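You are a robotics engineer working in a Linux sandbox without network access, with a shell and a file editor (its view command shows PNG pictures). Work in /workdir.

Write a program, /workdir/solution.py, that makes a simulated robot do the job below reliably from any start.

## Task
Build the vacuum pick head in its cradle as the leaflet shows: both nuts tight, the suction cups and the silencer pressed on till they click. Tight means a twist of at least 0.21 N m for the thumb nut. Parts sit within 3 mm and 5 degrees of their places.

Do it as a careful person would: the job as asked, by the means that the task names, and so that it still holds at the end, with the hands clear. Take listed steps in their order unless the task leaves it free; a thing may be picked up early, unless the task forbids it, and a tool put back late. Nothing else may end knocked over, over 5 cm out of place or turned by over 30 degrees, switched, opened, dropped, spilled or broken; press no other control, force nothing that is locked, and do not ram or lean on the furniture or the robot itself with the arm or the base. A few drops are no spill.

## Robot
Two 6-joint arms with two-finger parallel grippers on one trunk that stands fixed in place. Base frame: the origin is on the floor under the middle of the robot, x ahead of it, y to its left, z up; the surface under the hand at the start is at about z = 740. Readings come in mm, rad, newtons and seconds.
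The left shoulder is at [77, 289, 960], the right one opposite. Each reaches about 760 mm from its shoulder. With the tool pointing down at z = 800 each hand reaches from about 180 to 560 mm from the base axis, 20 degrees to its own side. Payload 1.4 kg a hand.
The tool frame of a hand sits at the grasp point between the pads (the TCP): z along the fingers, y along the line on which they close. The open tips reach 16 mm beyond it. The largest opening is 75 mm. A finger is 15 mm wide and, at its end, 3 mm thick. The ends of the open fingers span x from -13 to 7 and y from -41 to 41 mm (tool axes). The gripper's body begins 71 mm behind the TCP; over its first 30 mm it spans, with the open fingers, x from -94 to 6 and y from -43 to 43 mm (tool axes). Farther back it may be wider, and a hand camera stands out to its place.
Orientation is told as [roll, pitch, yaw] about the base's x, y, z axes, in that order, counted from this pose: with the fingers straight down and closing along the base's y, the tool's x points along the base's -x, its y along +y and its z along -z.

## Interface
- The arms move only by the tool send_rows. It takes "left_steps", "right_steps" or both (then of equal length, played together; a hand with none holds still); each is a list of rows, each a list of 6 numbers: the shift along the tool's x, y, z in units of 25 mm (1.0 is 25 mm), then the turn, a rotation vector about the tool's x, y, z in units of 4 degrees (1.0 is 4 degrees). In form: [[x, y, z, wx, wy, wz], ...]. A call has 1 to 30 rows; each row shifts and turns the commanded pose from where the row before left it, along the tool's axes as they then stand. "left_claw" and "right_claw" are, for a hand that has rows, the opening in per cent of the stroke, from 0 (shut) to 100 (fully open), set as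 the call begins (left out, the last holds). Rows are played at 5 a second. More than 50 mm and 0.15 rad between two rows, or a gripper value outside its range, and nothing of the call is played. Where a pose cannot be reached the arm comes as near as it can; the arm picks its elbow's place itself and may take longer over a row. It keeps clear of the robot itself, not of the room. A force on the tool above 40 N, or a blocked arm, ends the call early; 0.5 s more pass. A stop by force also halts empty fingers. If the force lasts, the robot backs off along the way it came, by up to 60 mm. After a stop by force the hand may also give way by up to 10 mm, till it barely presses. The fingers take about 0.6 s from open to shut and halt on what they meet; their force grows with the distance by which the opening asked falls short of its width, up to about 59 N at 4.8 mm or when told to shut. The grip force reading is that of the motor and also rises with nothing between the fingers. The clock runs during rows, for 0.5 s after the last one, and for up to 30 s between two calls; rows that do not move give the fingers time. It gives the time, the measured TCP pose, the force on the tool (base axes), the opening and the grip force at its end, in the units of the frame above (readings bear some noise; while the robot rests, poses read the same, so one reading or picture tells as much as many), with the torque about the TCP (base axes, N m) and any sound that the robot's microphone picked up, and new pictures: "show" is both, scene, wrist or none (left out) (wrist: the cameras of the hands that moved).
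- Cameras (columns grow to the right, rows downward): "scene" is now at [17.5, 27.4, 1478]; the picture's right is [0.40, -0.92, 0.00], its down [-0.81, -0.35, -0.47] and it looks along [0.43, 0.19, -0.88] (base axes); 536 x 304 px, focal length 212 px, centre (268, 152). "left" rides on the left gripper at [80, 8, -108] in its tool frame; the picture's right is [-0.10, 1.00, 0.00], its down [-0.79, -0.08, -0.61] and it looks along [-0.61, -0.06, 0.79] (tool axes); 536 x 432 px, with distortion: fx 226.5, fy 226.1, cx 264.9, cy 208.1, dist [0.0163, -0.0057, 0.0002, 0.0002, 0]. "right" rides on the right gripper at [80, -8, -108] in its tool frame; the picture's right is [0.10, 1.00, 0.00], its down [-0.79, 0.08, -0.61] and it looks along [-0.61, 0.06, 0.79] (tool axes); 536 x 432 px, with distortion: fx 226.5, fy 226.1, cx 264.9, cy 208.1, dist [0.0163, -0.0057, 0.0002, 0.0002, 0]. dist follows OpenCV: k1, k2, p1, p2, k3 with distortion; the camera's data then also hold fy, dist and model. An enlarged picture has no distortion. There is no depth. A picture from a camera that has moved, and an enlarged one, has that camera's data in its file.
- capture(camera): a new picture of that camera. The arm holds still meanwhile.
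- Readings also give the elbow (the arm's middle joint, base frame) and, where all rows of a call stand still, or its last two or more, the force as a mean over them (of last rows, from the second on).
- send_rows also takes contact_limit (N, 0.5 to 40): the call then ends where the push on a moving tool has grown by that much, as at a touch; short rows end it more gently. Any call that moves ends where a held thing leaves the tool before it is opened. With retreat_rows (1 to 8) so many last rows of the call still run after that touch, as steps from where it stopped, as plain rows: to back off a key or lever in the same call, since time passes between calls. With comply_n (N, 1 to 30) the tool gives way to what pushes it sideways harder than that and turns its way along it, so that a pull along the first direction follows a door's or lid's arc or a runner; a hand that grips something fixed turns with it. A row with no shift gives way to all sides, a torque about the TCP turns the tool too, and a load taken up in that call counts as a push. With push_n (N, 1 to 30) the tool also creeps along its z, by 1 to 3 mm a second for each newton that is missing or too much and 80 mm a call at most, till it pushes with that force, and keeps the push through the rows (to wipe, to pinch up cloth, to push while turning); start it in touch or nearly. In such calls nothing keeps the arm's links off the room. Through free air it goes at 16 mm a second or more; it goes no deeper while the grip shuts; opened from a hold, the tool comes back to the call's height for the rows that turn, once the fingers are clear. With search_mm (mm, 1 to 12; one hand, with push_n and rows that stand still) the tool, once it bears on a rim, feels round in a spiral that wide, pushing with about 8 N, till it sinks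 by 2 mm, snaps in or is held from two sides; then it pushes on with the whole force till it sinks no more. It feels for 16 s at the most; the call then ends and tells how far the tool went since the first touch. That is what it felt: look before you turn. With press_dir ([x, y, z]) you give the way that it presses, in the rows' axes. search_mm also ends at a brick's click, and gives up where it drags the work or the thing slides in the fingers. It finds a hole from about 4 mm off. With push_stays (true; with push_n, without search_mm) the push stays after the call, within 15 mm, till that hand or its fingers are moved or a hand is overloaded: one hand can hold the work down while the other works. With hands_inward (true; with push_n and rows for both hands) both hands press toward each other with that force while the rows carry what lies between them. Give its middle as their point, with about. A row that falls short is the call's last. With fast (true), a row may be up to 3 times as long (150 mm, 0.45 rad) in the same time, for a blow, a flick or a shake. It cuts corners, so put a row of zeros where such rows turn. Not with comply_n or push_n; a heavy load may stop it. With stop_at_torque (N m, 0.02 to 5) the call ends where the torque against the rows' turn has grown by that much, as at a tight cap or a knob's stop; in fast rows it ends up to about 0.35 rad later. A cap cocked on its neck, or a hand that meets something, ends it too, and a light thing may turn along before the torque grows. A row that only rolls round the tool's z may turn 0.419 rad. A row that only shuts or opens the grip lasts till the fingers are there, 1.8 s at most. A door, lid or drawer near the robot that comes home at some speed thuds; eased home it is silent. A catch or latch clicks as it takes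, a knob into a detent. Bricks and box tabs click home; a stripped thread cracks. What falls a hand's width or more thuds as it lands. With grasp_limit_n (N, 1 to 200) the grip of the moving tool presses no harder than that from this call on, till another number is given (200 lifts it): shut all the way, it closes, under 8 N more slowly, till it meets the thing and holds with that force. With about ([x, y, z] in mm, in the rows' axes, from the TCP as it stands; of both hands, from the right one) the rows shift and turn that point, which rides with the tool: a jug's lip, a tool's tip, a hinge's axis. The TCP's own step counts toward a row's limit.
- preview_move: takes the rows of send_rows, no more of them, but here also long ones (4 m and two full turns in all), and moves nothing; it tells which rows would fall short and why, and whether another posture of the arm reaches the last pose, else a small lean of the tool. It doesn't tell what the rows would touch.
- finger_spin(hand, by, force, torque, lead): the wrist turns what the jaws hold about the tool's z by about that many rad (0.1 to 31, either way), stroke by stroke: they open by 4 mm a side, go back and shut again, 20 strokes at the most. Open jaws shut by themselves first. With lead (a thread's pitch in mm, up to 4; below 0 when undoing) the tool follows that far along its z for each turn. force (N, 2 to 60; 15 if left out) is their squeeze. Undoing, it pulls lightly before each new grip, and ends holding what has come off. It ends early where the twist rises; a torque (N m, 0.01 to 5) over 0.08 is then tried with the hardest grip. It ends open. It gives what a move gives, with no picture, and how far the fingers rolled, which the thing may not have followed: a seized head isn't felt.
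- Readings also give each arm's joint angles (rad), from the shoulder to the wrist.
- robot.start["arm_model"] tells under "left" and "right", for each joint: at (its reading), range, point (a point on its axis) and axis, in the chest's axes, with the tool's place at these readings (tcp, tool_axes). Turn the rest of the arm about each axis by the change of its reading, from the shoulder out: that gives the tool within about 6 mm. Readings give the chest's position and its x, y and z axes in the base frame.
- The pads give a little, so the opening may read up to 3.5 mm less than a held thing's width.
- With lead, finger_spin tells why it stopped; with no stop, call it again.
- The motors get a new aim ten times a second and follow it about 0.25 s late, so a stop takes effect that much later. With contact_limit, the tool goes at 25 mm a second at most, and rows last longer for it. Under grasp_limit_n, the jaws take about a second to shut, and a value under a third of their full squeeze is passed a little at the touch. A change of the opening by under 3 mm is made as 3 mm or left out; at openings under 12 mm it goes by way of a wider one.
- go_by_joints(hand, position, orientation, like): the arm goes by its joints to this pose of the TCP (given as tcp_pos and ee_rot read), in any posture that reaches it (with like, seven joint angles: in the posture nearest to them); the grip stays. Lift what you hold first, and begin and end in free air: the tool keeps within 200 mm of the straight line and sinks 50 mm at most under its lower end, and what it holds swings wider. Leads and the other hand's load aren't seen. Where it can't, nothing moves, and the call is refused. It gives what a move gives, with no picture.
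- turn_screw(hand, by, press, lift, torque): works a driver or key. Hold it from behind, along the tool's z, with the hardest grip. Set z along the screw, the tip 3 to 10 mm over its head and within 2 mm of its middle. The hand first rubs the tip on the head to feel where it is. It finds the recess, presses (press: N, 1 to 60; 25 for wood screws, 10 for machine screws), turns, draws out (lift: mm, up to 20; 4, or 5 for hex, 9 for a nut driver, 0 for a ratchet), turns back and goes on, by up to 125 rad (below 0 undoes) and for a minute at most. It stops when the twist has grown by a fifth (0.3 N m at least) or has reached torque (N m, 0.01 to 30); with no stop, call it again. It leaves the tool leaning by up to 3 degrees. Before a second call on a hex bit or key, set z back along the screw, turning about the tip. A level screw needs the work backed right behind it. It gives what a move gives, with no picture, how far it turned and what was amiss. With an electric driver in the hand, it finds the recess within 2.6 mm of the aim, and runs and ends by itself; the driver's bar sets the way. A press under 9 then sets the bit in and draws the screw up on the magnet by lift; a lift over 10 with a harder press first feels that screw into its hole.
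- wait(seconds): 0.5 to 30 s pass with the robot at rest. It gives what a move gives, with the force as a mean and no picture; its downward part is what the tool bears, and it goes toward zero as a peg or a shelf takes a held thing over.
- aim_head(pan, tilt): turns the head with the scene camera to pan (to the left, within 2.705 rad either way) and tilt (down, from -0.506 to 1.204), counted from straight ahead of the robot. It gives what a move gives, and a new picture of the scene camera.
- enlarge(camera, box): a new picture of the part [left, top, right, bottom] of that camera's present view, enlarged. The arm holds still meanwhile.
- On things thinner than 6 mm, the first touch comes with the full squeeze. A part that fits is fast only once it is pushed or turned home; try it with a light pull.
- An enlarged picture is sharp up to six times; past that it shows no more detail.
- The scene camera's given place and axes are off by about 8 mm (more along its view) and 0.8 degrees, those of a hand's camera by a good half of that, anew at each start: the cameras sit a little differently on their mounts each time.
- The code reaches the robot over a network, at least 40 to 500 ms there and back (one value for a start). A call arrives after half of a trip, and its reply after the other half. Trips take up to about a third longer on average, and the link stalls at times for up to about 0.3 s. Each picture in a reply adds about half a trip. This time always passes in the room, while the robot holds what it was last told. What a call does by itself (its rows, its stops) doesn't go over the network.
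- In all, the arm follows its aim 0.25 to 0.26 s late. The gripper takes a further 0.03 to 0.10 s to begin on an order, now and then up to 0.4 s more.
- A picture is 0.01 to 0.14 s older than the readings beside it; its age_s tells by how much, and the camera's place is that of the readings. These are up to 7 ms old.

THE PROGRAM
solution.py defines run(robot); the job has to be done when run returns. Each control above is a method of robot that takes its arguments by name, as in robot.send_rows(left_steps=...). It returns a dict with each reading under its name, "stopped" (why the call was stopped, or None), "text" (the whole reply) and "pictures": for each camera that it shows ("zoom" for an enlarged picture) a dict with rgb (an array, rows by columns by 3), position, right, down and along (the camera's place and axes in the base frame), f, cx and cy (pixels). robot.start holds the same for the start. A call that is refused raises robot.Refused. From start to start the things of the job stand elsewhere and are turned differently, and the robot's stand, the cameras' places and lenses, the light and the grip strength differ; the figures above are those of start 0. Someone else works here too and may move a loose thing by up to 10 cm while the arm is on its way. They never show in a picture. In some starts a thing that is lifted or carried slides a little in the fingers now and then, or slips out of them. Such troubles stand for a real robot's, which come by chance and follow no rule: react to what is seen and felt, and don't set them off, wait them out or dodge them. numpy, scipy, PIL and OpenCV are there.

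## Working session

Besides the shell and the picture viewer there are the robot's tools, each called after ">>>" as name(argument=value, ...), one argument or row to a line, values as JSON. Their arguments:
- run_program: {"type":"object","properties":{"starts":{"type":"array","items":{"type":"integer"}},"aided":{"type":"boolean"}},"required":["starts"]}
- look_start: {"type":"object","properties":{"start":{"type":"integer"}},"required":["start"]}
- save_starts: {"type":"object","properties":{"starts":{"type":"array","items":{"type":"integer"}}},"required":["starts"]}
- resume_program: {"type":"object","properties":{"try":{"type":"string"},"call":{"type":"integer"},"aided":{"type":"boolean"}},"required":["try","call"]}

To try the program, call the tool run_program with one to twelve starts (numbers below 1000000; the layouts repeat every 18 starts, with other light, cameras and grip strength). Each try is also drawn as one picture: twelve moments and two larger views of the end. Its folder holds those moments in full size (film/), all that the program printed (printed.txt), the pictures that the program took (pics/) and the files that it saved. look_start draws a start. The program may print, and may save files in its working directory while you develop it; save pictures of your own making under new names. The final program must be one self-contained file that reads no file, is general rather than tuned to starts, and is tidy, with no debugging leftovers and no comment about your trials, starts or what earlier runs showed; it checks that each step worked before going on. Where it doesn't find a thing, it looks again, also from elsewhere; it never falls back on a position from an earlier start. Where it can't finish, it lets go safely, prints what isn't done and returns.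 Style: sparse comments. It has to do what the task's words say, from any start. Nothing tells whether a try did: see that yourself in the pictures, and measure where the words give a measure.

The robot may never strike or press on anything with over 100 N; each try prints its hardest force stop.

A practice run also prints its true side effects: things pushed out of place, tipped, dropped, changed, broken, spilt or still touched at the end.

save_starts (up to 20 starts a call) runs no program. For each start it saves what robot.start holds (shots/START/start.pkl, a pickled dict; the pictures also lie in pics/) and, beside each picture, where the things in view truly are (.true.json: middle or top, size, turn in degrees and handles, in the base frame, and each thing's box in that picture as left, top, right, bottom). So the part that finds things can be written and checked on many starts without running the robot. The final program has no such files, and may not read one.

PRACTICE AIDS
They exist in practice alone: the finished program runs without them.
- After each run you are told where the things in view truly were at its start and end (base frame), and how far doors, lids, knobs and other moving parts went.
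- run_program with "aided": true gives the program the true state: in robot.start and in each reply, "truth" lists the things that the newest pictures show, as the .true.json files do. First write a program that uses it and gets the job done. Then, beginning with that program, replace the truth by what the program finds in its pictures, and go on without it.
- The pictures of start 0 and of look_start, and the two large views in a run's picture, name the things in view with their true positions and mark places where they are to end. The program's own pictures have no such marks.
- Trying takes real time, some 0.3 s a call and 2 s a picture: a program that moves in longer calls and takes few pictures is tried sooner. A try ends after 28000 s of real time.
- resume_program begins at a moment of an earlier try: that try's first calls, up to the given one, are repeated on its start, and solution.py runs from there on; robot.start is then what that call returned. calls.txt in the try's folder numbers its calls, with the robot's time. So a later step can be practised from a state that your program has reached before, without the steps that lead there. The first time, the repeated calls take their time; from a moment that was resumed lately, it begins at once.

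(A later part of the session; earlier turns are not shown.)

```bash
cd /workdir && cat src/d_find.py
```

```text
# ---------------------------------------------------------------- finding things

FIXED = 1e-6
SHELVES = LONG + ("rack",)
HUES = {"cartridge": (-15, 14, 0.5), "filter": (17, 40, 0.45), "nut": (28, 60, 0.16), "silencer": (38, 62, 0.35),
        "cup": (198, 228, 0.4), "cradle": (105, 165, 0.2)}


def on_plane(thing, shift, twist):
    return Freedom([thing], thing.p, [shift, shift, FIXED, FIXED, FIXED, twist])


def stitch(wide, tiles, lo, hi, scale=1.3):
    """One view straight down, put together from a picture and enlarged parts of it."""
    size = (np.subtract(hi, lo) * scale).astype(int)
    picture = dict(rgb=np.zeros((*size, 3)), position=wide.p, right=-EY, down=-EX, along=-UP, f=scale * (wide.p[2] - MAT),
                   cx=(hi[1] - wide.p[1]) * scale, cy=(hi[0] - wide.p[0]) * scale)
    view = View(picture)
    P = view.at_height(view.pixels(), MAT)
    base = cv2.remap(wide.rgb, wide.project(P).astype(np.float32), None, cv2.INTER_LINEAR, borderMode=cv2.BORDER_REPLICATE)
    view.rgb = base.copy()
    for tile in tiles:
        inside = tile.shows(P, 1)
        if inside.any():
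            part = cv2.remap(tile.rgb, tile.project(P).astype(np.float32), None, cv2.INTER_LINEAR)[inside]
            view.rgb[inside] = np.clip(part * (base[inside].mean(0) / part.mean(0)), 0, 255)
    return view


def coloured(view, kind):
    """Mask of the pixels that have this part's colour."""
    rgb = cv2.GaussianBlur(view.rgb, (0, 0), 1.0).astype(np.float32) + 1
    some = rgb[::5, ::5].reshape(-1, 3)
    grey = some[(some.min(1) > 0.72 * some.max(1)) & (some[:, 1] > 90)]
    if len(grey) > 50:
        grey = grey[grey[:, 1] >= np.median(grey[:, 1])]
        rgb /= np.median(grey / grey[:, 1:2], 0).clip(0.88, 1.14)
    h, s, v = cv2.split(cv2.cvtColor(rgb, cv2.COLOR_RGB2HSV))
    low, high, saturation = HUES[kind]
    return ((h - low) % 360 < high - low) & (s > saturation) & (v > 35)


def mask_at(mask, uv):
    u, v = np.moveaxis(uv.round().astype(int), -1, 0)
    return mask[v.clip(0, mask.shape[0] - 1), u.clip(0, mask.shape[1] - 1)]


def colour_share(view, mask, thing, blockers):
    z = np.linspace(0.15, 0.9, 6) * thing.height
    r = 0.7 * np.interp(z, *thing.shape.lathes[0][1].T[::-1])
    P = thing.world(np.vstack([around(0, *ring, 9)[0] for ring in zip(r, z)]))
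    P = P[unhidden(view, P, [b for b in blockers if b is not thing])]
    return mask_at(mask, view.project(P)).sum() / max(len(P), 20)


def straight_edges(view):
    grey = cv2.cvtColor(view.rgb, cv2.COLOR_RGB2GRAY)
    found = [cv2.createLineSegmentDetector(*way, quant=1.2).detect(grey)[0] for way in ((1, 0.8), (0, 0.5))]
    return np.vstack([np.zeros((0, 2, 2))] + [f.reshape(-1, 2, 2) for f in found if f is not None])


def share_in_view(view, thing, blockers):
    P = thing.world(thing.shape.marks[0][::5])
    return len(unhidden(view, P, [b for b in blockers if b is not thing])) / len(P)


def plausible(view, thing, others):
    """Whether a long thing has the right colour and a place of its own."""
    kind = thing.kind
    if kind == "leaflet":
        return thing.R[0, 1] > 0.7 and view.sample(view.project(thing.world(lattice([-150, 0, 150], [0], [-25])))).std(0).max() < 25
    reach = 0.8 * thing.shape.hi[0]
    if kind == "basket":
        c = view.sample(view.project(thing.world(lattice([-reach, 0, reach], [-70, 0, 70], [45]))))
        return (c[:, 2] > 1.4 * c[:, 0]).mean() > 0.6
    if kind == "mat":
        return sum((np.abs(thing.local(t.p)) < thing.shape.hi)[:2].all() for t in others if t.kind in LONG + ("rack",)) > 1
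    if kind == "cradle":
        c = view.sample(view.project(thing.world(lattice([-130, -110, 110, 130], [-12, 12], [33]))))
        return (c[:, 1] > 1.15 * c[:, 0]).mean() > 0.45
    P = thing.world(lattice(np.array([-0.9, -0.53, -0.18, 0.18, 0.53, 0.9]) * reach, [-10, 10], [thing.shape.solids[0][:, 2].max()]))
    if len(unhidden(view, P - 12 * unit(view.p - P), [t for t in others if t.kind != "mat"])) < 7:
        return False
    dark = np.median(view.sample(view.project(P))) < 0.72 * np.median(view.rgb[::16, ::16])
    return dark == (kind == "plate")


def find_long(view, segments, kind, others, floor=0.0):
    """Lays a long edge of the shape on each straight edge of the picture and keeps the best fit."""
    shape = SHAPES[kind]
    z = {"plate": MAT + 9, "mat": TABLE, "leaflet": TABLE, "basket": TABLE}.get(kind, MAT) + floor
    edge = np.array([0, shape.solids[0][:, 1].min(), 0 if kind == "leaflet" else shape.solids[0][:, 2].max()])
    ends = view.at_height(segments, z + edge[2])
    lengths = norm(ends[:, 1] - ends[:, 0])
    blockers = [t for t in others if t.kind != "mat"]
    found = []
    for a, b in ends[(lengths > max(70, 0.35 * shape.hi[0])) & (lengths < 2.12 * shape.hi[0])]:
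        slack = 1.07 * shape.hi[0] - norm(b - a) / 2
        for d in (unit(b - a), unit(a - b)):
            R = about(UP, heading(d))
            thing = Thing(kind, (a + b) / 2 - R @ edge, R)
            P, T, _ = outline(view, [thing], [], 6)
            if len(P) > 20:
                shifts = np.arange(-slack, slack + 1, 2.0)[:, None] * d
                score = rate(view, P, T, np.c_[shifts, 0 * shifts], thing.p, 1.5 * view.scale(thing.p))
                thing.p += shifts[score.argmax()]
                found.append((score.max(), thing))
    best, tried = [], []
    for _, t in sorted(found, key=lambda f: -f[0]):
        if len(best) == 6 or any(norm(t.p - p) < 2.5 for p in tried):
            continue
        if plausible(view, t, others) and share_in_view(view, t, blockers) > (0.6 if kind in LONG else 0.45):
            tried.append(t.p)
            refine([view], [t], blockers, [Freedom([t], t.p, [8, 8, 6, 0.01, 0.01, 0.05])], 4, 4)
            best.append((fit_of(view, t, blockers) * share_in_view(view, t, blockers) ** 0.5, t))
    score, thing = max(best, key=lambda f: f[0], default=(0, None))
    return thing if score > (0.4 if kind in LONG + ("rack",) else 0.2) else None


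def fit_of(view, thing, blockers):
    P, T, _ = outline(view, [thing], blockers, 2)
    return view.edginess(*normals(view, P, T), 0.3 * view.scale(thing.p)).sum() / (len(P) + 8) if len(P) else 0.0


def ground(P, others, margin=1.5, kinds=("mat",)):
    """The height of the surface under these points."""
    z = np.full(np.shape(P)[:-1], TABLE)
    for t in others:
        if t.kind in kinds:
            top = t.p[2] + t.shape.solids[0][:, 2].max()
            over = (np.abs(t.local(P)) < t.shape.solids[0].max(0) + margin)[..., :2].all(-1)
            z = np.where(over & ((P[..., 2] > top) | (t.kind == "mat")), np.maximum(z, top), z)
    return z


def settle(view, thing, others):
    """Slides a small thing along the line of sight till it rests on something."""
    sight = (view.p - thing.middle) / (view.p - thing.middle)[2]
    shelf = ground(thing.middle, others, 0, LONG if thing.upright and thing.height > 40 else SHELVES)
    if shelf > MAT + 1:
        thing.p = thing.p + sight * (shelf - thing.corners[:, 2].min())
    elif thing.axis[2] > 0.98:
        thing.p = thing.p + sight * (MAT - thing.p[2])
        thing.p = thing.p + sight * (ground(thing.p, others) - MAT)
    else:
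        P = thing.corners
        rise = TABLE - P[:, 2].min()
        P = P + sight * rise
        thing.p = thing.p + sight * (rise + (ground(P, others, -3) - P[:, 2]).max())


def posed(kind, middle, axis):
    return Thing(kind, middle - axis * SHAPES[kind].hi[2] / 2, swing(UP, axis))


def fallen_axes(kind, count=32):
    a = np.arange(count) * 2 * np.pi / count
    axes = np.c_[np.cos(a), np.sin(a), 0 * a]
    return axes[:count // 2] if kind == "filter" else axes


def loose(thing, shift=5.0, rise=None):
    standing = abs(thing.axis[2]) > 0.995
    tilt = FIXED if standing else 0.15
    return Freedom([thing], thing.middle, [shift, shift, rise or (FIXED if standing else 1.5), tilt, tilt, tilt])


def quality(view, thing, blockers, mask):
    q = fit_of(view, thing, blockers) * min(1, share_in_view(view, thing, blockers) + 0.35)
    if mask is None or q == 0:
        return q
    if thing.kind not in HUES:
        return q * min(1, 0.2 + 1.3 * colour_share(view, mask, thing, blockers))
    uv = view.project(thing.corners)
    rim = uv[ConvexHull(uv).vertices]
    spill = mask_at(mask, rim + unit(rim - rim.mean(0)) * 3.5 * view.scale(thing.p)).mean()
    return q * min(1, colour_share(view, mask, thing, blockers) + 0.15) * (1 - 0.7 * spill)


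def try_poses(view, kind, spots, axes, step, keep):
    """The best few poses with the middle at one of the spots and one of the axes."""
    centre, found = spots.mean(0), []
    for axis in axes:
        P, T, _ = outline(view, [posed(kind, centre, axis)], [], max(2.0, 1.6 * view.scale(centre)))
        if len(P) <= 10:
            continue
        blur, moves = 0.5 * step * view.scale(centre), np.c_[spots - centre, 0 * spots]
        score = rate(view, P, T, moves, centre, blur, 100)
        if kind not in HUES and axis[2] < 0.9:
            # a long edge fits just as well further along; a stem does not
            i = np.argsort(-score)[:40]
            slid = [rate(view, P, T, moves[i] + np.r_[d * axis, 0, 0, 0], centre, blur, 100) for d in (-25, 25)]
            score, rest = np.zeros(len(spots)), score[i] - 0.8 * np.mean(slid, 0)
            score[i] = rest
        for _ in range(keep):
            i = score.argmax()
            found.append((score[i], posed(kind, spots[i], axis)))
            score = score * (norm(spots - spots[i]) > 12)
    return found


def distinct(view, found):
    """The candidates that no better one covers in the picture."""
    kept = []
    found = sorted(found, key=lambda f: -f[0])
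    while found:
        kept.append(found.pop(0))
        if found:
            P = np.array([t.middle for _, t in found])
            found = [found[i] for i in unhidden(view, P - 80 * unit(view.p - P), [kept[-1][1]])]
    return kept


def polish(view, found, others, mask, count):
    blockers = [t for t in others if t.kind != "mat"]
    result = []
    for _, thing in distinct(view, found)[:count]:
        variants = [thing]
        if thing.axis[2] < 0.2 and thing.height > 40:
            side = unit(np.cross(thing.axis, view.p - thing.middle))
            variants += [posed(thing.kind, thing.middle, about(side, a) @ thing.axis) for a in (0.3, 0.65)]
        for t in variants:
            for reach in (2.0, 1.0):
                settle(view, t, others)
                refine([view], [t], blockers, [loose(t)], reach, 2)
            result.append((quality(view, t, blockers, mask) - 0.03 * (t.axis[2] < 0.99), t))
    return result


def unexplained(view, others, area):
    """Mask of the fine detail that belongs neither to a long edge nor to a known thing: bare metal parts."""
    top = stitch(view, [], np.subtract(area[0], 80), np.add(area[1], 80))
    grey = cv2.GaussianBlur(top.rgb[..., 1], (0, 0), 0.7)
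    rest = np.full(grey.shape, 255.0, np.float32)
    for way in [t.R[:, k] for t in others if t.kind == "mat" for k in (0, 1)] or [EX, EY]:
        shifts = np.arange(-5, 6)[:, None] * 18 * way[1::-1]
        copies = [cv2.warpAffine(grey, np.c_[np.eye(2), s], tuple(top.size), borderMode=cv2.BORDER_REPLICATE) for s in shifts]
        d = grey - np.partition(copies, 5, axis=0)[5].astype(np.float32)
        rest = np.where(np.abs(d) < np.abs(rest), d, rest)
    P = top.at_height(top.pixels(), MAT)
    known = (~view.shows(P)).astype(np.uint8)
    for t in others:
        if t.kind == "mat":
            x, y = (P - t.p) @ t.R[:, 0], (P - t.p) @ t.R[:, 1] * np.sign(t.R[0, 1]) + t.shape.hi[1]
            known[y < -15] = 1
            lettering = (np.abs(x) < 75) & (y < 38)
            rest[lettering] = np.minimum(rest[lettering] + 12, 0)
            continue
        hulls = t.shape.solids + [np.vstack([around(x, *ring, 3)[0] for ring in p]) for x, p in t.shape.lathes]
        if t.kind in LONG:
            hulls.append(box(t.shape.lo - [6, 13, 9], flat(t.shape.hi) + [6, 13, 0]))
        for v in hulls:
            v = t.world(v)
            v[:, 2] = v[:, 2].clip(max=top.p[2] - 5)
            cv2.fillConvexPoly(known, cv2.convexHull(top.project(v).round().astype(np.int32)), 1)
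    detail = np.abs(rest - cv2.GaussianBlur(rest, (0, 0), 2.5)) * (1 - cv2.dilate(known, np.ones((9, 9))))
    level = 1.6 + 1.5 * np.median(detail[detail > 0]) if detail.any() else 1.0
    mask = cv2.GaussianBlur(np.minimum(detail, 3 * level), (0, 0), 3) > level
    uv = top.project(view.at_height(view.pixels(), MAT)).astype(np.float32)
    return cv2.remap(mask.astype(np.uint8), uv, None, cv2.INTER_NEAREST) > 0


def find_small(view, kind, others, area, wanted):
    """Candidates (quality, thing) within the area (low corner, high corner), best first."""
    step = 1.5
    spots = lattice(*[np.arange(a, b, step) for a, b in zip(*area)], [MAT + 100])
    spots[:, 2] = np.maximum(ground(spots, others, 0, LONG), MAT) + 0.4 * SHAPES[kind].hi[2]
    spots = spots[view.shows(spots)]
    if not len(spots):
        return []
    if kind in HUES:
        near = mask = coloured(view, kind)
    else:
        mask = unexplained(view, others, area)
        near = cv2.GaussianBlur(mask.astype(np.float32), (0, 0), 9 * np.median(view.scale(spots))) > 0.05
    spots = spots[mask_at(near, view.project(spots))]
    raised = spots + 16 * unit(view.p - spots)
    spots = spots[unhidden(view, raised, [t for t in others if t.kind != "mat"])]
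    cell = (spots[:, :2] // (0.08 * (view.p[2] - MAT))) @ [1000, 1]
    groups = [spots[cell == c] for c in np.unique(cell)]
    result = []
    for axes in ([UP], fallen_axes(kind)):
        found = [f for g in groups if len(g) > 5 for f in try_poses(view, kind, g, axes, step, 3 if len(axes) == 1 else 1)]
        found = [(score * (0.3 + colour_share(view, mask, t, [])), t) for score, t in found]
        result = distinct(view, result + polish(view, found, others, mask, wanted + 5))
        sure = [t for q, t in result if q > (0.48 if kind in HUES else 0.38)]
        if len(sure) >= wanted:
            break
        groups = [g[unhidden(view, g - 40 * unit(view.p - g), sure)] for g in groups]
    return result


def rack_holes(others):
    return [rack.world([x, 0, 0]) for rack in others if rack.kind == "rack" for x, _ in RACK_HOLES]


def possible(thing, others):
    """Whether a part can rest like this: not inside another thing, and leaning only where something bears it."""
    if thing.upright and any(norm(flat(thing.p - hole)) < 5 for hole in rack_holes(others)):
        return True
    P = thing.world(lattice([0], [0], np.linspace(0, thing.height, 5)))
    room = np.min([t.shape.distance(t.local(P)) for t in others if t.kind != "mat"], 0)
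    return room[1:4].min() > -1 and not (0.3 < abs(thing.axis[2]) < 0.97 and room[2:].min() > 12)


def bore_agrees(view, thing):
    """Whether the end that faces the camera has a dark middle just if it is the bored one."""
    z = thing.height * (thing.local(view.p)[2] > 0)
    middle, ring = (np.median(view.sample(view.project(thing.world(around(0, r, z, 2)[0])))[:, 0]) for r in (1.5, 5.3))
    return (middle < 0.75 * ring) == (z == 0)


def conviction(view, thing, others):
    """How surely a close picture shows this very part; 0.22 and more is sure."""
    blockers = [t for t in others if t.kind != "mat"]
    twins = [t for t in others if t.kind in SMALL and norm(np.cross(t.middle - thing.middle, unit(view.p - thing.middle))) < 9]
    if twins or not possible(thing, others) or share_in_view(view, thing, blockers) < 0.35:
        return 0.0
    refine([view], [thing], blockers, [loose(thing, rise=1.0)], 1.0, 3)
    if thing.kind == "silencer" and not bore_agrees(view, thing):
        return 0.0
    if thing.kind in HUES:
        return thing.match ** 2 * quality(view, thing, blockers, coloured(view, thing.kind))
    slid = [fit_of(view, Thing(thing.kind, thing.p + d * thing.axis, thing.R), blockers) for d in (-25, 25)]
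    return thing.match ** 2 * (quality(view, thing, blockers, None) - 0.8 * np.mean(slid) + 0.1)


def identify(view, guess, others):
    """The best (conviction, thing) that a close picture shows near the guess, however it stands or lies."""
    kind, blockers = guess.kind, [t for t in others if t.kind != "mat"]
    result = [(0.0, guess)]

    def judge(thing):
        for reach in (2.5, 1.5):
            settle(view, thing, others)
            refine([view], [thing], blockers, [loose(thing)], reach, 2)
        result.append((conviction(view, thing, others) * (1 if thing.upright else 0.9), thing))
        result.sort(key=lambda f: -f[0])

    tilts = (0, 90, 74, 60, 47) if guess.height > 40 else (0, 90) if kind == "filter" else (180, 0, 90)
    for tilt in tilts:
        axes = (fallen_axes(kind, 40) if tilt % 180 else EX[None]) * np.sin(tilt * DEG) + UP * np.cos(tilt * DEG)
        sample = posed(kind, guess.middle, axes[0])
        settle(view, sample, others)
        found = try_poses(view, kind, sample.middle + lattice(*[np.arange(-21, 22, 1.5)] * 2, [0]), axes, 1.5, 1 if tilt else 3)
        if not tilt and guess.height > 40:
            found += [(1.0, Thing(kind, hole)) for hole in rack_holes(others) if norm(hole - sample.p) < 50]
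        for _, thing in sorted(found, key=lambda f: -f[0])[:4]:
            judge(thing)
        if result[0][0] > 0.42 and tilt < 180:
            return result[0]
    for _, thing in result[:3]:
        thing = thing.copy()
        tilt = 0.2 * (abs(thing.axis[2]) < 0.97)
        free = Freedom([thing], thing.middle, np.ones(6), view.R if tilt else np.eye(3))
        snap(view, [thing], blockers, free, [5, 5, 0, tilt, tilt, tilt / 2], 1.2)
        judge(thing)
    best = result[0][1]
    side = unit(np.cross(best.axis, view.p - best.middle))
    for shift, slant in lattice([-2.5, 2.5], [-0.06, 0.06] if abs(best.axis[2]) < 0.97 else [0]):
        judge(posed(kind, best.middle + shift * side, unit(best.axis + slant * side)))
    return result[0]


def find_fixtures(view, wide):
    """The long parts and what else stands on the bench; levels the view on them."""
    segments, things = straight_edges(view), [Thing("stand", [0, 0, 0])]
    for kind in ("plate", "cradle", "manifold", "bar", "rack", "mat", "leaflet", "basket"):
        thing = find_long(view, segments, kind, things)
        if thing is None:
            continue
        things.append(thing)
        z = {"plate": MAT + 9, "mat": TABLE, "leaflet": TABLE, "basket": TABLE}.get(kind, MAT)
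        if len(things) == 2:
            shift = (z - thing.p[2]) * wide.R[:, 2] / wide.R[2, 2]
            view.p, wide.p, thing.p = view.p + shift, wide.p + shift, thing.p + shift
        thing.p, thing.R = view.at_height(view.project(thing.p), z), about(UP, heading(thing.R[:, 0]))
        if kind in ("mat", "basket"):
            level = Freedom([view, wide], things[1].p, [FIXED, FIXED, 20, 0.02, 0.02, FIXED])
            refine([view], things[1:], things, [level] + [on_plane(t, 10, 0.05) for t in things[1:]], 5, 5)
    return things
```

```bash
cd /workdir && cat src/e_arm.py src/f_bench.py
```

```text
# ---------------------------------------------------------------- arms

STROKE = 75.0


class Failed(Exception):
    pass


def hand_parts(p, R, gap):
    fingers = [Thing("finger", p + R[:, 1] * s * gap / 2, R * [1, s, 1]) for s in (1, -1)]
    return fingers + [Thing("palm", p, R)]


def skin(shape, steps):
    """Points on a shape's surface, with a spacing for each solid."""
    points = [shape.corners]
    for v, step in zip(shape.solids, steps):
        for a, b, c in v[ConvexHull(v).simplices]:
            n = int(max(norm(b - a), norm(c - a), norm(c - b)) / step * 1.5) + 1
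            w = lattice(range(n + 1), range(n + 1)) / n
            P = a + w[w.sum(1) <= 1] @ [b - a, c - a]
            points.append(P[np.unique((P / step).round(), axis=0, return_index=True)[1]])
    return np.vstack(points)


FINGER_SKIN = skin(SHAPES["finger"], (4, 7, 14))
BODY_SKIN = np.vstack([skin(SHAPES["palm"], (20, 40)), skin(SHAPES["camera"], (9, 12))])


def hand_skin(gap):
    finger = FINGER_SKIN + EY * gap / 2
    return np.vstack([finger, finger * [1, -1, 1], BODY_SKIN])


class Arm:
    """One arm: its readings, its command, and a learnt model of where the hand truly is."""
    LAG = np.array([2.5, 11, 6, 6, 3.5, 4]) * 1e-3
    STIFFNESS = np.array([80, 80, 80, 10, 10, 10]) * 1e3

    def __init__(self, robot, side):
        self.robot, self.side = robot, side
        self.kin = Kinematics(side, robot.start["arm_model"][side]["range"])
        self.samples, self.weights = [], None
        self.held, self.grip, self.way, self.load = None, None, None, 0.0
        self.heard, self.stopped, self.nudged = "", None, False
        self.read(robot.start)
        self.command, self.sag = self.reading, np.zeros(6)
        view = View(robot.start["pictures"][side])
        self.lens = view
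        self.mount = (view.p - self.reading[0]) @ self.reading[1], self.reading[1].T @ view.R

    def read(self, reply):
        side = self.side
        self.reading = (np.array(reply[side + "_tcp_pos"], float),
                        Rotation.from_euler("xyz", reply[side + "_ee_rot"]).as_matrix() @ DOWNWARD)
        self.q = self.kin.joints(*self.reading)
        self.gap = reply[side + "_finger_gap"]
        self.force, self.twist = np.array(reply[side + "_force"], float), reply[side + "_moment"][2]
        self.heard += str(reply.get("heard") or "")

    def jacobian(self, q):
        p, R = self.kin.pose(q)
        moved, turned_ = self.kin.pose((q[:, None] + 1e-4 * np.eye(6)).reshape(-1, 6))
        spin = turn_of(turned_ @ np.repeat(R, 6, 0).transpose(0, 2, 1))
        return np.c_[moved - np.repeat(p, 6, 0), spin].reshape(-1, 6, 6).transpose(0, 2, 1) * 1e4

    def features(self, q):
        """How joint offsets and offsets of the hand and of the map would displace the hand, each by its spread."""
        (p, R), J = self.kin.pose(q), self.jacobian(q)
        F = np.zeros((len(q), 6, 19))
        F[:, :, :6] = J * 2.5 * DEG
        F[:, :3, 6:9], F[:, 3:, 9:12] = 8 * R, 1.5 * DEG * R
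        F[:, :3, 12:15] = np.diag([10, 10, 8])
        F[:, :3, 15:18] = 6 * about(UP, -q[:, 0] * self.kin.mirror[1])
        F[:, :, 18] = J[:, :, 1] * norm(flat(p - self.kin.base))[:, None] / 400 * DEG
        return F

    def kernel(self, a, b):
        near = np.exp(-0.5 * (norm(a[:, None] - b) / 0.35) ** 2) + 0.3 * np.exp(-norm(a[:, None] - b) / 0.12)
        local = np.diag([1.2, 1.2, 1.2, 0.35 * DEG, 0.35 * DEG, 0.35 * DEG]) ** 2
        return self.features(a).reshape(-1, 19) @ self.features(b).reshape(-1, 19).T + np.kron(near, local)

    def learn(self, palm, doubt):
        """Takes in where the hand was seen to be at the present reading."""
        error = np.r_[palm.p - self.reading[0], turn_of(palm.R @ self.reading[1].T)]
        self.samples = [s for s in self.samples if norm(s[0] - self.q) > 0.12][-40:] + [(self.q, error, doubt)]
        q, errors, doubts = (np.array(a) for a in zip(*self.samples))
        doubts[:-1] += np.diag([0.8] * 3 + [0.3 * DEG] * 3) ** 2
        self.weights = q, np.linalg.solve(self.kernel(q, q) + block_diag(*doubts), errors.ravel())
        self.carry()

    def error(self, q):
        if self.weights is None:
            return np.zeros(q.shape)
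        return (self.kernel(q.reshape(-1, 6), self.weights[0]) @ self.weights[1]).reshape(q.shape)

    def pose(self, q=None):
        q = self.q if q is None else q
        (p, R), e = self.kin.pose(q), self.error(q)
        return p + e[..., :3], turn(e[..., 3:]) @ R

    def solve(self, p, R):
        """The joint readings at which the hand truly has this pose."""
        q = self.kin.joints(p, R)
        for _ in range(4 if q.size < 150 else 2):
            e = self.error(q)
            q = self.kin.joints(p - e[..., :3], turn(-e[..., 3:]) @ R)
        return q

    @property
    def aim(self):
        return self.kin.joints(*self.command) - self.sag - self.strain(self.q, self.load * UP)[0]

    def rows(self, postures):
        rows = []
        for p, R in zip(*self.kin.pose(postures + self.sag + self.strain(postures, self.load * UP))):
            p0, R0 = self.command
            rows.append(np.r_[(p - p0) @ R0 / 25, turn_of(R0.T @ R) / (4 * DEG)].round(6).tolist())
            self.command = p, R
        return rows

    def lengths(self, way):
        """The steps between these postures, in rows."""
        p, R = self.kin.pose(way)
        return np.maximum(norm(np.diff(p, axis=0)) / 46, norm(turn_of(R[1:] @ R[:-1].transpose(0, 2, 1))) / 0.14)

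    def paced(self, postures, speed=1.0):
        """Postures, one for each row, along the way from the command through these; it eases in and out."""
        way = np.vstack([np.linspace(a, b, 24) for a, b in chain([self.aim, *postures])])
        length = np.r_[0, np.cumsum(self.lengths(way) / speed + 1e-9)]
        for n in range(1, 400):
            k = np.arange(n)
            pace = np.minimum(1, 0.25 + 0.35 * np.minimum(k, n - 1 - k))
            if pace.sum() >= length[-1]:
                break
        return list(np.stack([np.interp(np.cumsum(pace) / pace.sum() * length[-1], length, j) for j in way.T], 1))

    def take(self, reply):
        self.read(reply)
        self.stopped = reply["stopped"] or "would meet" in reply["text"] and "it would meet the robot"
        if self.stopped:
            self.command = self.reading
        self.carry()
        return reply

    def carry(self):
        if self.held is not None:
            p, R = self.pose()
            self.held.p, self.held.R = p + R @ self.grip[0], R @ self.grip[1]

    def hold(self, thing):
        p, R = self.pose()
        self.held, self.grip = thing, ((thing.p - p) @ R, R.T @ thing.R)

    def play(self, postures, gap=None, **options):
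        if gap is not None:
            options[self.side + "_claw"] = float(np.clip(100 * gap / STROKE, 0, 100))
        way, self.nudged = np.array([self.aim, *postures]), False
        pieces = 1 + (self.lengths(way) / (3.1 if options.get("fast") else 1.04)).astype(int)
        postures = np.vstack([np.linspace(a, b, n + 1)[1:] for (a, b), n in zip(chain(way), pieces)])
        for k in range(0, len(postures), 30):
            before = self.command
            try:
                reply = self.take(self.robot.send_rows(**{self.side + "_steps": self.rows(postures[k:k + 30])}, **options))
            except self.robot.Refused as refusal:
                self.command = before
                raise Failed(f"a move was refused: {refusal}")
            if self.held is not None and self.gap < 3:
                raise Failed(f"the {self.held.kind} slipped out of the fingers")
            if self.stopped:
                break

    def lead(self, step):
        """How far the command has to be ahead for the joints to make this step against their friction."""
        return self.LAG * np.clip(step / 0.002, -1, 1)

    def glide(self, postures, gap=None, **options):
        """A move through free air; what the arm falls short by beyond its friction is sag, and is made up for from then on."""
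        before = self.q if len(postures) < 4 else postures[-4]
        gain = 0.6 if norm(postures[-1] - self.q) > 0.3 else 0.25
        self.play(postures, gap, **options)
        if self.stopped:
            raise Failed(f"the {self.side} arm was stopped: {self.stopped}")
        lead, moved = self.aim - self.q, self.q - before
        friction = np.where(np.abs(moved) > 0.003, lead + gain * (self.lead(moved) - lead), lead)
        self.sag = np.clip(self.sag + lead - np.clip(friction, -1.4 * self.LAG, 1.4 * self.LAG), -0.04, 0.04)

    def line(self, p, R, pace):
        """Postures for a short way to this pose, pace mm a row; going down, it lines up first."""
        p0, R0 = self.pose()
        w = turn_of(R @ R0.T)
        n = int(np.ceil(max(norm(p - p0), 150 * norm(w)) / pace + 1e-6))
        f = np.r_[np.arange(1, n), [n - 0.25] * (n > 1), n][:, None] / n
        early = np.minimum(1, 2 * f) if p[2] < p0[2] else f
        q = self.solve(p0 + (f * UP + early * (1 - UP)) * (p - p0), turn(early * w) @ R0)
        return self.leading(q.clip(self.kin.low, self.kin.high))

    def leading(self, q):
        lead, postures = np.clip(self.aim - self.q, -self.LAG, self.LAG), []
        for a, b in chain([self.q, *q]):
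            lead = np.clip(lead + 2 * self.lead(b - a), -self.LAG, self.LAG)
            postures.append(b + lead)
        return postures

    def reach(self, p, R, tolerance=1.0, lever=25.0, pace=8.0, tries=5, slack=1.0):
        """Goes straight to a pose and nudges the hand till the readings agree; the height counts less by slack."""
        goal = self.solve(p, R)
        if self.kin.margin(goal) < -0.01:
            raise Failed(f"out of the {self.side} arm's reach")
        J = self.jacobian(goal[None])[0] * np.array([1, 1, 1 / slack, lever, lever, lever])[:, None]
        if norm(J @ (goal - self.q)) > 3 or norm(self.pose()[0] - p) > 5:
            self.glide(self.line(p, R, pace))
        aim = self.q
        for n in range(tries):
            miss = J @ (goal - self.q)
            if norm(miss) < tolerance:
                break
            step = np.linalg.solve(J.T @ J + 25 ** 2 * np.eye(6), J.T @ miss)
            aim = aim + step * (0.7 if n else 1)
            self.play([aim + self.lead(step), aim])
            self.nudged = True

    def fingers(self, gap, force=200):
        rest = self.aim if self.nudged else self.q
        self.play([rest] * (2 if gap else 3 if force > 60 else 6), gap, grasp_limit_n=force)

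    def relax(self):
        if np.abs(self.aim - self.q).max() > 0.015:
            self.play(self.paced([self.q], 0.6))

    def strain(self, q, force):
        """How far the command has to lie from these postures for the tool to press with this force."""
        return (force[..., None] * self.jacobian(np.atleast_2d(q))[:, :3]).sum(1) / self.STIFFNESS

    def limbs(self):
        q1, q2, q3, q4 = self.q[:4]
        out = about(UP, -q1) @ EX * self.kin.mirror
        p, parts = self.kin.base + self.kin.SHOULDER * out + self.error(self.q)[:3], []
        for kind, length, a in (("limb", self.kin.UPPER, q2), ("limb", self.kin.FORE, q2 + q3 + self.kin.KINK),
                                ("wrist", self.kin.LINK, q2 + q3 + q4)):
            way = np.sin(a) * out + np.cos(a) * UP
            parts.append(Thing(kind, p, swing(UP, way)))
            p = p + length * way
        return parts + [Thing("camera", *self.pose())]

    def view(self, picture):
        return self.anchored(View(picture), *self.pose())

    def anchored(self, view, p, R):
        view.p, view.R = p + R @ self.mount[0], R @ self.mount[1]
        return view

    def picture(self):
        return self.view(self.robot.capture(camera=self.side)["pictures"][self.side])

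    def close_up(self, P, margin):
        """An enlarged picture of these points."""
        frame = framing(self.anchored(self.lens, *self.pose()), P, margin)
        return self.view(self.robot.enlarge(camera=self.side, box=frame)["pictures"]["zoom"])


def framing(view, P, margin):
    X = (np.reshape(P, (-1, 3)) - view.p) @ view.R
    uv = view.centre + view.f * np.vstack([(X[:, :2] + m) / np.maximum(X[:, 2:], 20) for m in (margin, -margin)])
    half = view.size * np.clip((np.ptp(uv, axis=0) / view.size).max(), 1 / 6, 0.9) / 2
    middle = np.clip((uv.min(0) + uv.max(0)) / 2, half, view.size - half)
    return [int(v) for v in np.r_[middle - half, middle + half]]


# ---------------------------------------------------------------- the bench: map, looking and moving

class Bench:
    def __init__(self, robot):
        self.robot = robot
        self.arms = self.left, self.right = Arm(robot, "left"), Arm(robot, "right")
        self.things = [Thing("stand", [0, 0, 0])]
        self.built = []
        self.head = self.last = self.origin = None
        self.chance = np.random.default_rng(0)

    def all(self, *kinds):
        return [t for t in self.things if t.kind in kinds]

    def blockers(self):
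        things = [t for t in self.things if t.kind != "mat"]
        return things + [part for a in self.arms for part in hand_parts(*a.pose(), a.gap)]

    def distance(self, P, ignore=(), limit=30.0):
        """Distance of points from everything on the bench, up to a limit."""
        d = np.minimum(P[:, 2] - TABLE, limit)
        for t in self.things:
            if t in ignore:
                continue
            corners = t.corners
            i = np.flatnonzero(P[:, 2] < corners[:, 2].max() + limit)
            i = i[((P[i] > corners.min(0) - limit) & (P[i] < corners.max(0) + limit)).all(1)]
            if len(i):
                d[i] = np.minimum(d[i], t.shape.distance(t.local(P[i])))
            if t.kind == "stand":
                d = np.minimum(d, np.maximum(P[:, 0] - corners[:, 0].max(), P[:, 2] - corners[:, 2].min()))
            if t.kind == "basket":
                d = np.minimum(d, P[:, 1] - corners[:, 1].min() - 10)   # the wall runs along its far side
        return d

    def clearance(self, points, p, R, ignore=(), limit=30.0):
        """For each pose, the least distance of these points of the tool frame."""
        parts = np.array_split(np.arange(len(p)), len(p) // 100 + 1)
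        return np.concatenate([self.distance((points @ R[i].transpose(0, 2, 1) + p[i, None]).reshape(-1, 3), ignore, limit)
                               .reshape(len(i), len(points)).min(1) for i in parts])

    def raised(self, arm, q, height, draw):
        """A posture with the hand lifted toward this height as far as the joints allow, drawn in if it is far out."""
        p, R = arm.kin.pose(q)
        inward = unit(flat(arm.kin.base - p)) * (norm(flat(p - arm.kin.base)) > 400) + EX * (p[0] < 290)
        share, draws = lattice([1, 0.7, 0.4], [draw, draw + 0.4, draw + 1]).T[:, :, None]
        options = arm.kin.joints(p + max(height - p[2], 0) * share * (UP + draws * inward), R)
        return next(iter(options[arm.kin.margin(options) > 0.03]), q - np.eye(6)[1] * np.clip((height - p[2]) / 400, 0, 0.3))

    def route(self, arm, goal, gap):
        """Postures that lead to the goal well clear of everything."""
        points = hand_skin(max(gap or 0, arm.gap))
        if arm.held is not None:
            points = np.vstack([points, skin(arm.held.shape, (10,)) @ arm.grip[1].T + arm.grip[0]])
        p, R = arm.pose(np.array([arm.q, goal]))
        room = self.clearance(points, p, R, [arm.held])
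        best = -12, None
        for height, draw in [(0, 0)] + [(h, d) for h in (820, 850, 880, 915, 950) for d in (0, 0.6)]:
            a, b = (self.raised(arm, q, height, draw) for q in (arm.q, goal))
            vias = [a, self.raised(arm, (a + b) / 2, height, 0), b, goal]
            at, turned_ = arm.pose(np.vstack([np.linspace(a, b, 3 + int(norm(b - a) / 0.05)) for a, b in chain([arm.q] + vias)]))
            need = np.minimum(22, (room - 1 + 0.3 * norm(at[:, None] - p)).min(1))
            spare = (self.clearance(points, at, turned_, [arm.held]) - need).min()
            if spare > best[0]:
                best = spare, vias
            if spare >= 0:
                break
        if best[1] is None:
            raise Failed(f"no clear way for the {arm.side} arm")
        return best[1]

    def travel(self, arm, goal, gap=None, speed=1.0):
        if arm.kin.margin(goal) < -0.01:
            raise Failed(f"out of the {arm.side} arm's reach")
        arm.glide(arm.paced(self.route(arm, goal, gap), speed), gap)

    def together(self, goals):
        ways = [arm.paced([goal]) for arm, goal in zip(self.arms, goals)]
        n = max(map(len, ways))
        ways = [way + way[-1:] * (n - len(way)) for way in ways]
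        for k in range(0, n, 30):
            reply = self.robot.send_rows(**{a.side + "_steps": a.rows(way[k:k + 30]) for a, way in zip(self.arms, ways)})
            for arm in self.arms:
                arm.take(reply)
            if reply["stopped"]:
                raise Failed(reply["stopped"])

    def calibrate(self, arm):
        """Finds the camera's place on the hand from the open fingertips."""
        p, R = arm.pose()
        fingers = hand_parts(p, R, arm.gap)[:2]
        view = arm.close_up([f.world([0, 0, 6]) for f in fingers], 20)
        mount = Freedom([view], p, [6, 6, 6, 0.006, 0.006, 0.009], view.R)
        snap(view, fingers, [], mount, [16, 16, 20, 0, 0, 0], 1.3)
        if refine([view], fingers, [], [mount], 1.5, 5) < 0.6:
            raise Failed(f"the {arm.side} fingers were not seen")
        arm.mount = (view.p - p) @ R, R.T @ view.R

    def locate(self, arm):
        """Finds where the hand truly is by fitting the map to its camera's picture."""
        view = arm.picture()
        palm = Thing("palm", *arm.pose())
        step = max((view.p[2] - MAT) / 75, 1.5)
        best = 0.0, palm, None
        for wide in range(0 if arm.samples else 2, 9):
            p, R = palm.p + (wide > 2) * self.chance.normal(0, [12, 12, 5]), palm.R
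            arm.anchored(view, p, R)
            hand = hand_parts(p, R, arm.gap) + ([arm.held.copy()] if arm.held is not None else [])
            blockers = hand + self.all("stand", "basket")
            marks = [t.copy() for t in self.things if t not in blockers and t is not arm.held
                     and (t.kind not in SMALL or view.shows(t.p, -40))]
            compact = [t for t in marks if t.kind != "leaflet"]
            shift, twist = [(4, 0.025), (8, 0.05), (15, 0.1)][min(wide, 2)]
            free = Freedom([view] + hand, p, [shift] * 3 + [twist] * 3)
            if wide > 1:
                snap(view, compact, blockers, free, [0, 0, 0, 0.17, 0.17, 0.14], step * 1.3)
            if wide:
                snap(view, compact, blockers, free, [14, 14, 8, 0, 0, 0.04], step * 0.8)
            refine([view], compact, blockers, [free], step * 2.2, 5)
            slack = [Freedom([t], t.p, [4, 4, 2, 0.02, 0.01, 0.02] if t.kind == "leaflet" else [1, 1, 0.4, 0.002, 0.002, 0.004])
                     for t in marks if not any(t.p @ t.p == b.p @ b.p for b in self.built)]
            refine([view], marks, blockers, [free] + slack, step * 1.4, 4)
            seen = np.minimum([t.seen for t in marks], 80)
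            score = seen @ [t.match for t in marks] / (seen.sum() + 10)
            if score > best[0]:
                best = score, hand[2], free.doubt
            if best[0] > (0.7 if arm.samples and wide > 1 else 0.8):
                break
        if best[0] > (0.62 if arm.samples else 0.68):
            arm.learn(*best[1:])
            self.all("stand")[0].p = flat(np.mean([error[:3] for a in self.arms for _, error, _ in a.samples], 0))
        view.score = best[0]
        return arm.anchored(view, *arm.pose())

    def from_above(self, P, margin):
        """An enlarged picture of these points by the scene camera."""
        view = View(self.robot.enlarge(camera="scene", box=framing(self.head, P, margin))["pictures"]["zoom"])
        view.p, view.R, view.screens = self.head.p, self.head.R, self.left.limbs() + self.right.limbs()
        return view

    def parked(self, arm):
        return np.array([-0.25 if arm is self.left else 0.05, -0.1, 1.5, 0.5, np.pi / 2, 0])

    def park(self, arm):
        if norm(arm.q - self.parked(arm)) > 0.2:
            self.travel(arm, self.parked(arm))

    def use(self, arm):
        """Gets the other arm out of the way, and this one its bearings."""
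        self.park(self.right if arm is self.left else self.left)
        anchor = self.all("cradle", "rack")[-(arm is self.right)].p
        for back in (0, 60, -60):
            if not arm.samples:
                p = np.array([np.clip(anchor[0] - 100, 300, 380) - back / 2, anchor[1] + 50 + back, 930])
                self.travel(arm, arm.kin.joints(p, about(EY, -0.1) @ DOWNWARD))
                self.locate(arm)
        if not arm.samples:
            raise Failed(f"the {arm.side} hand did not find its bearings")
```

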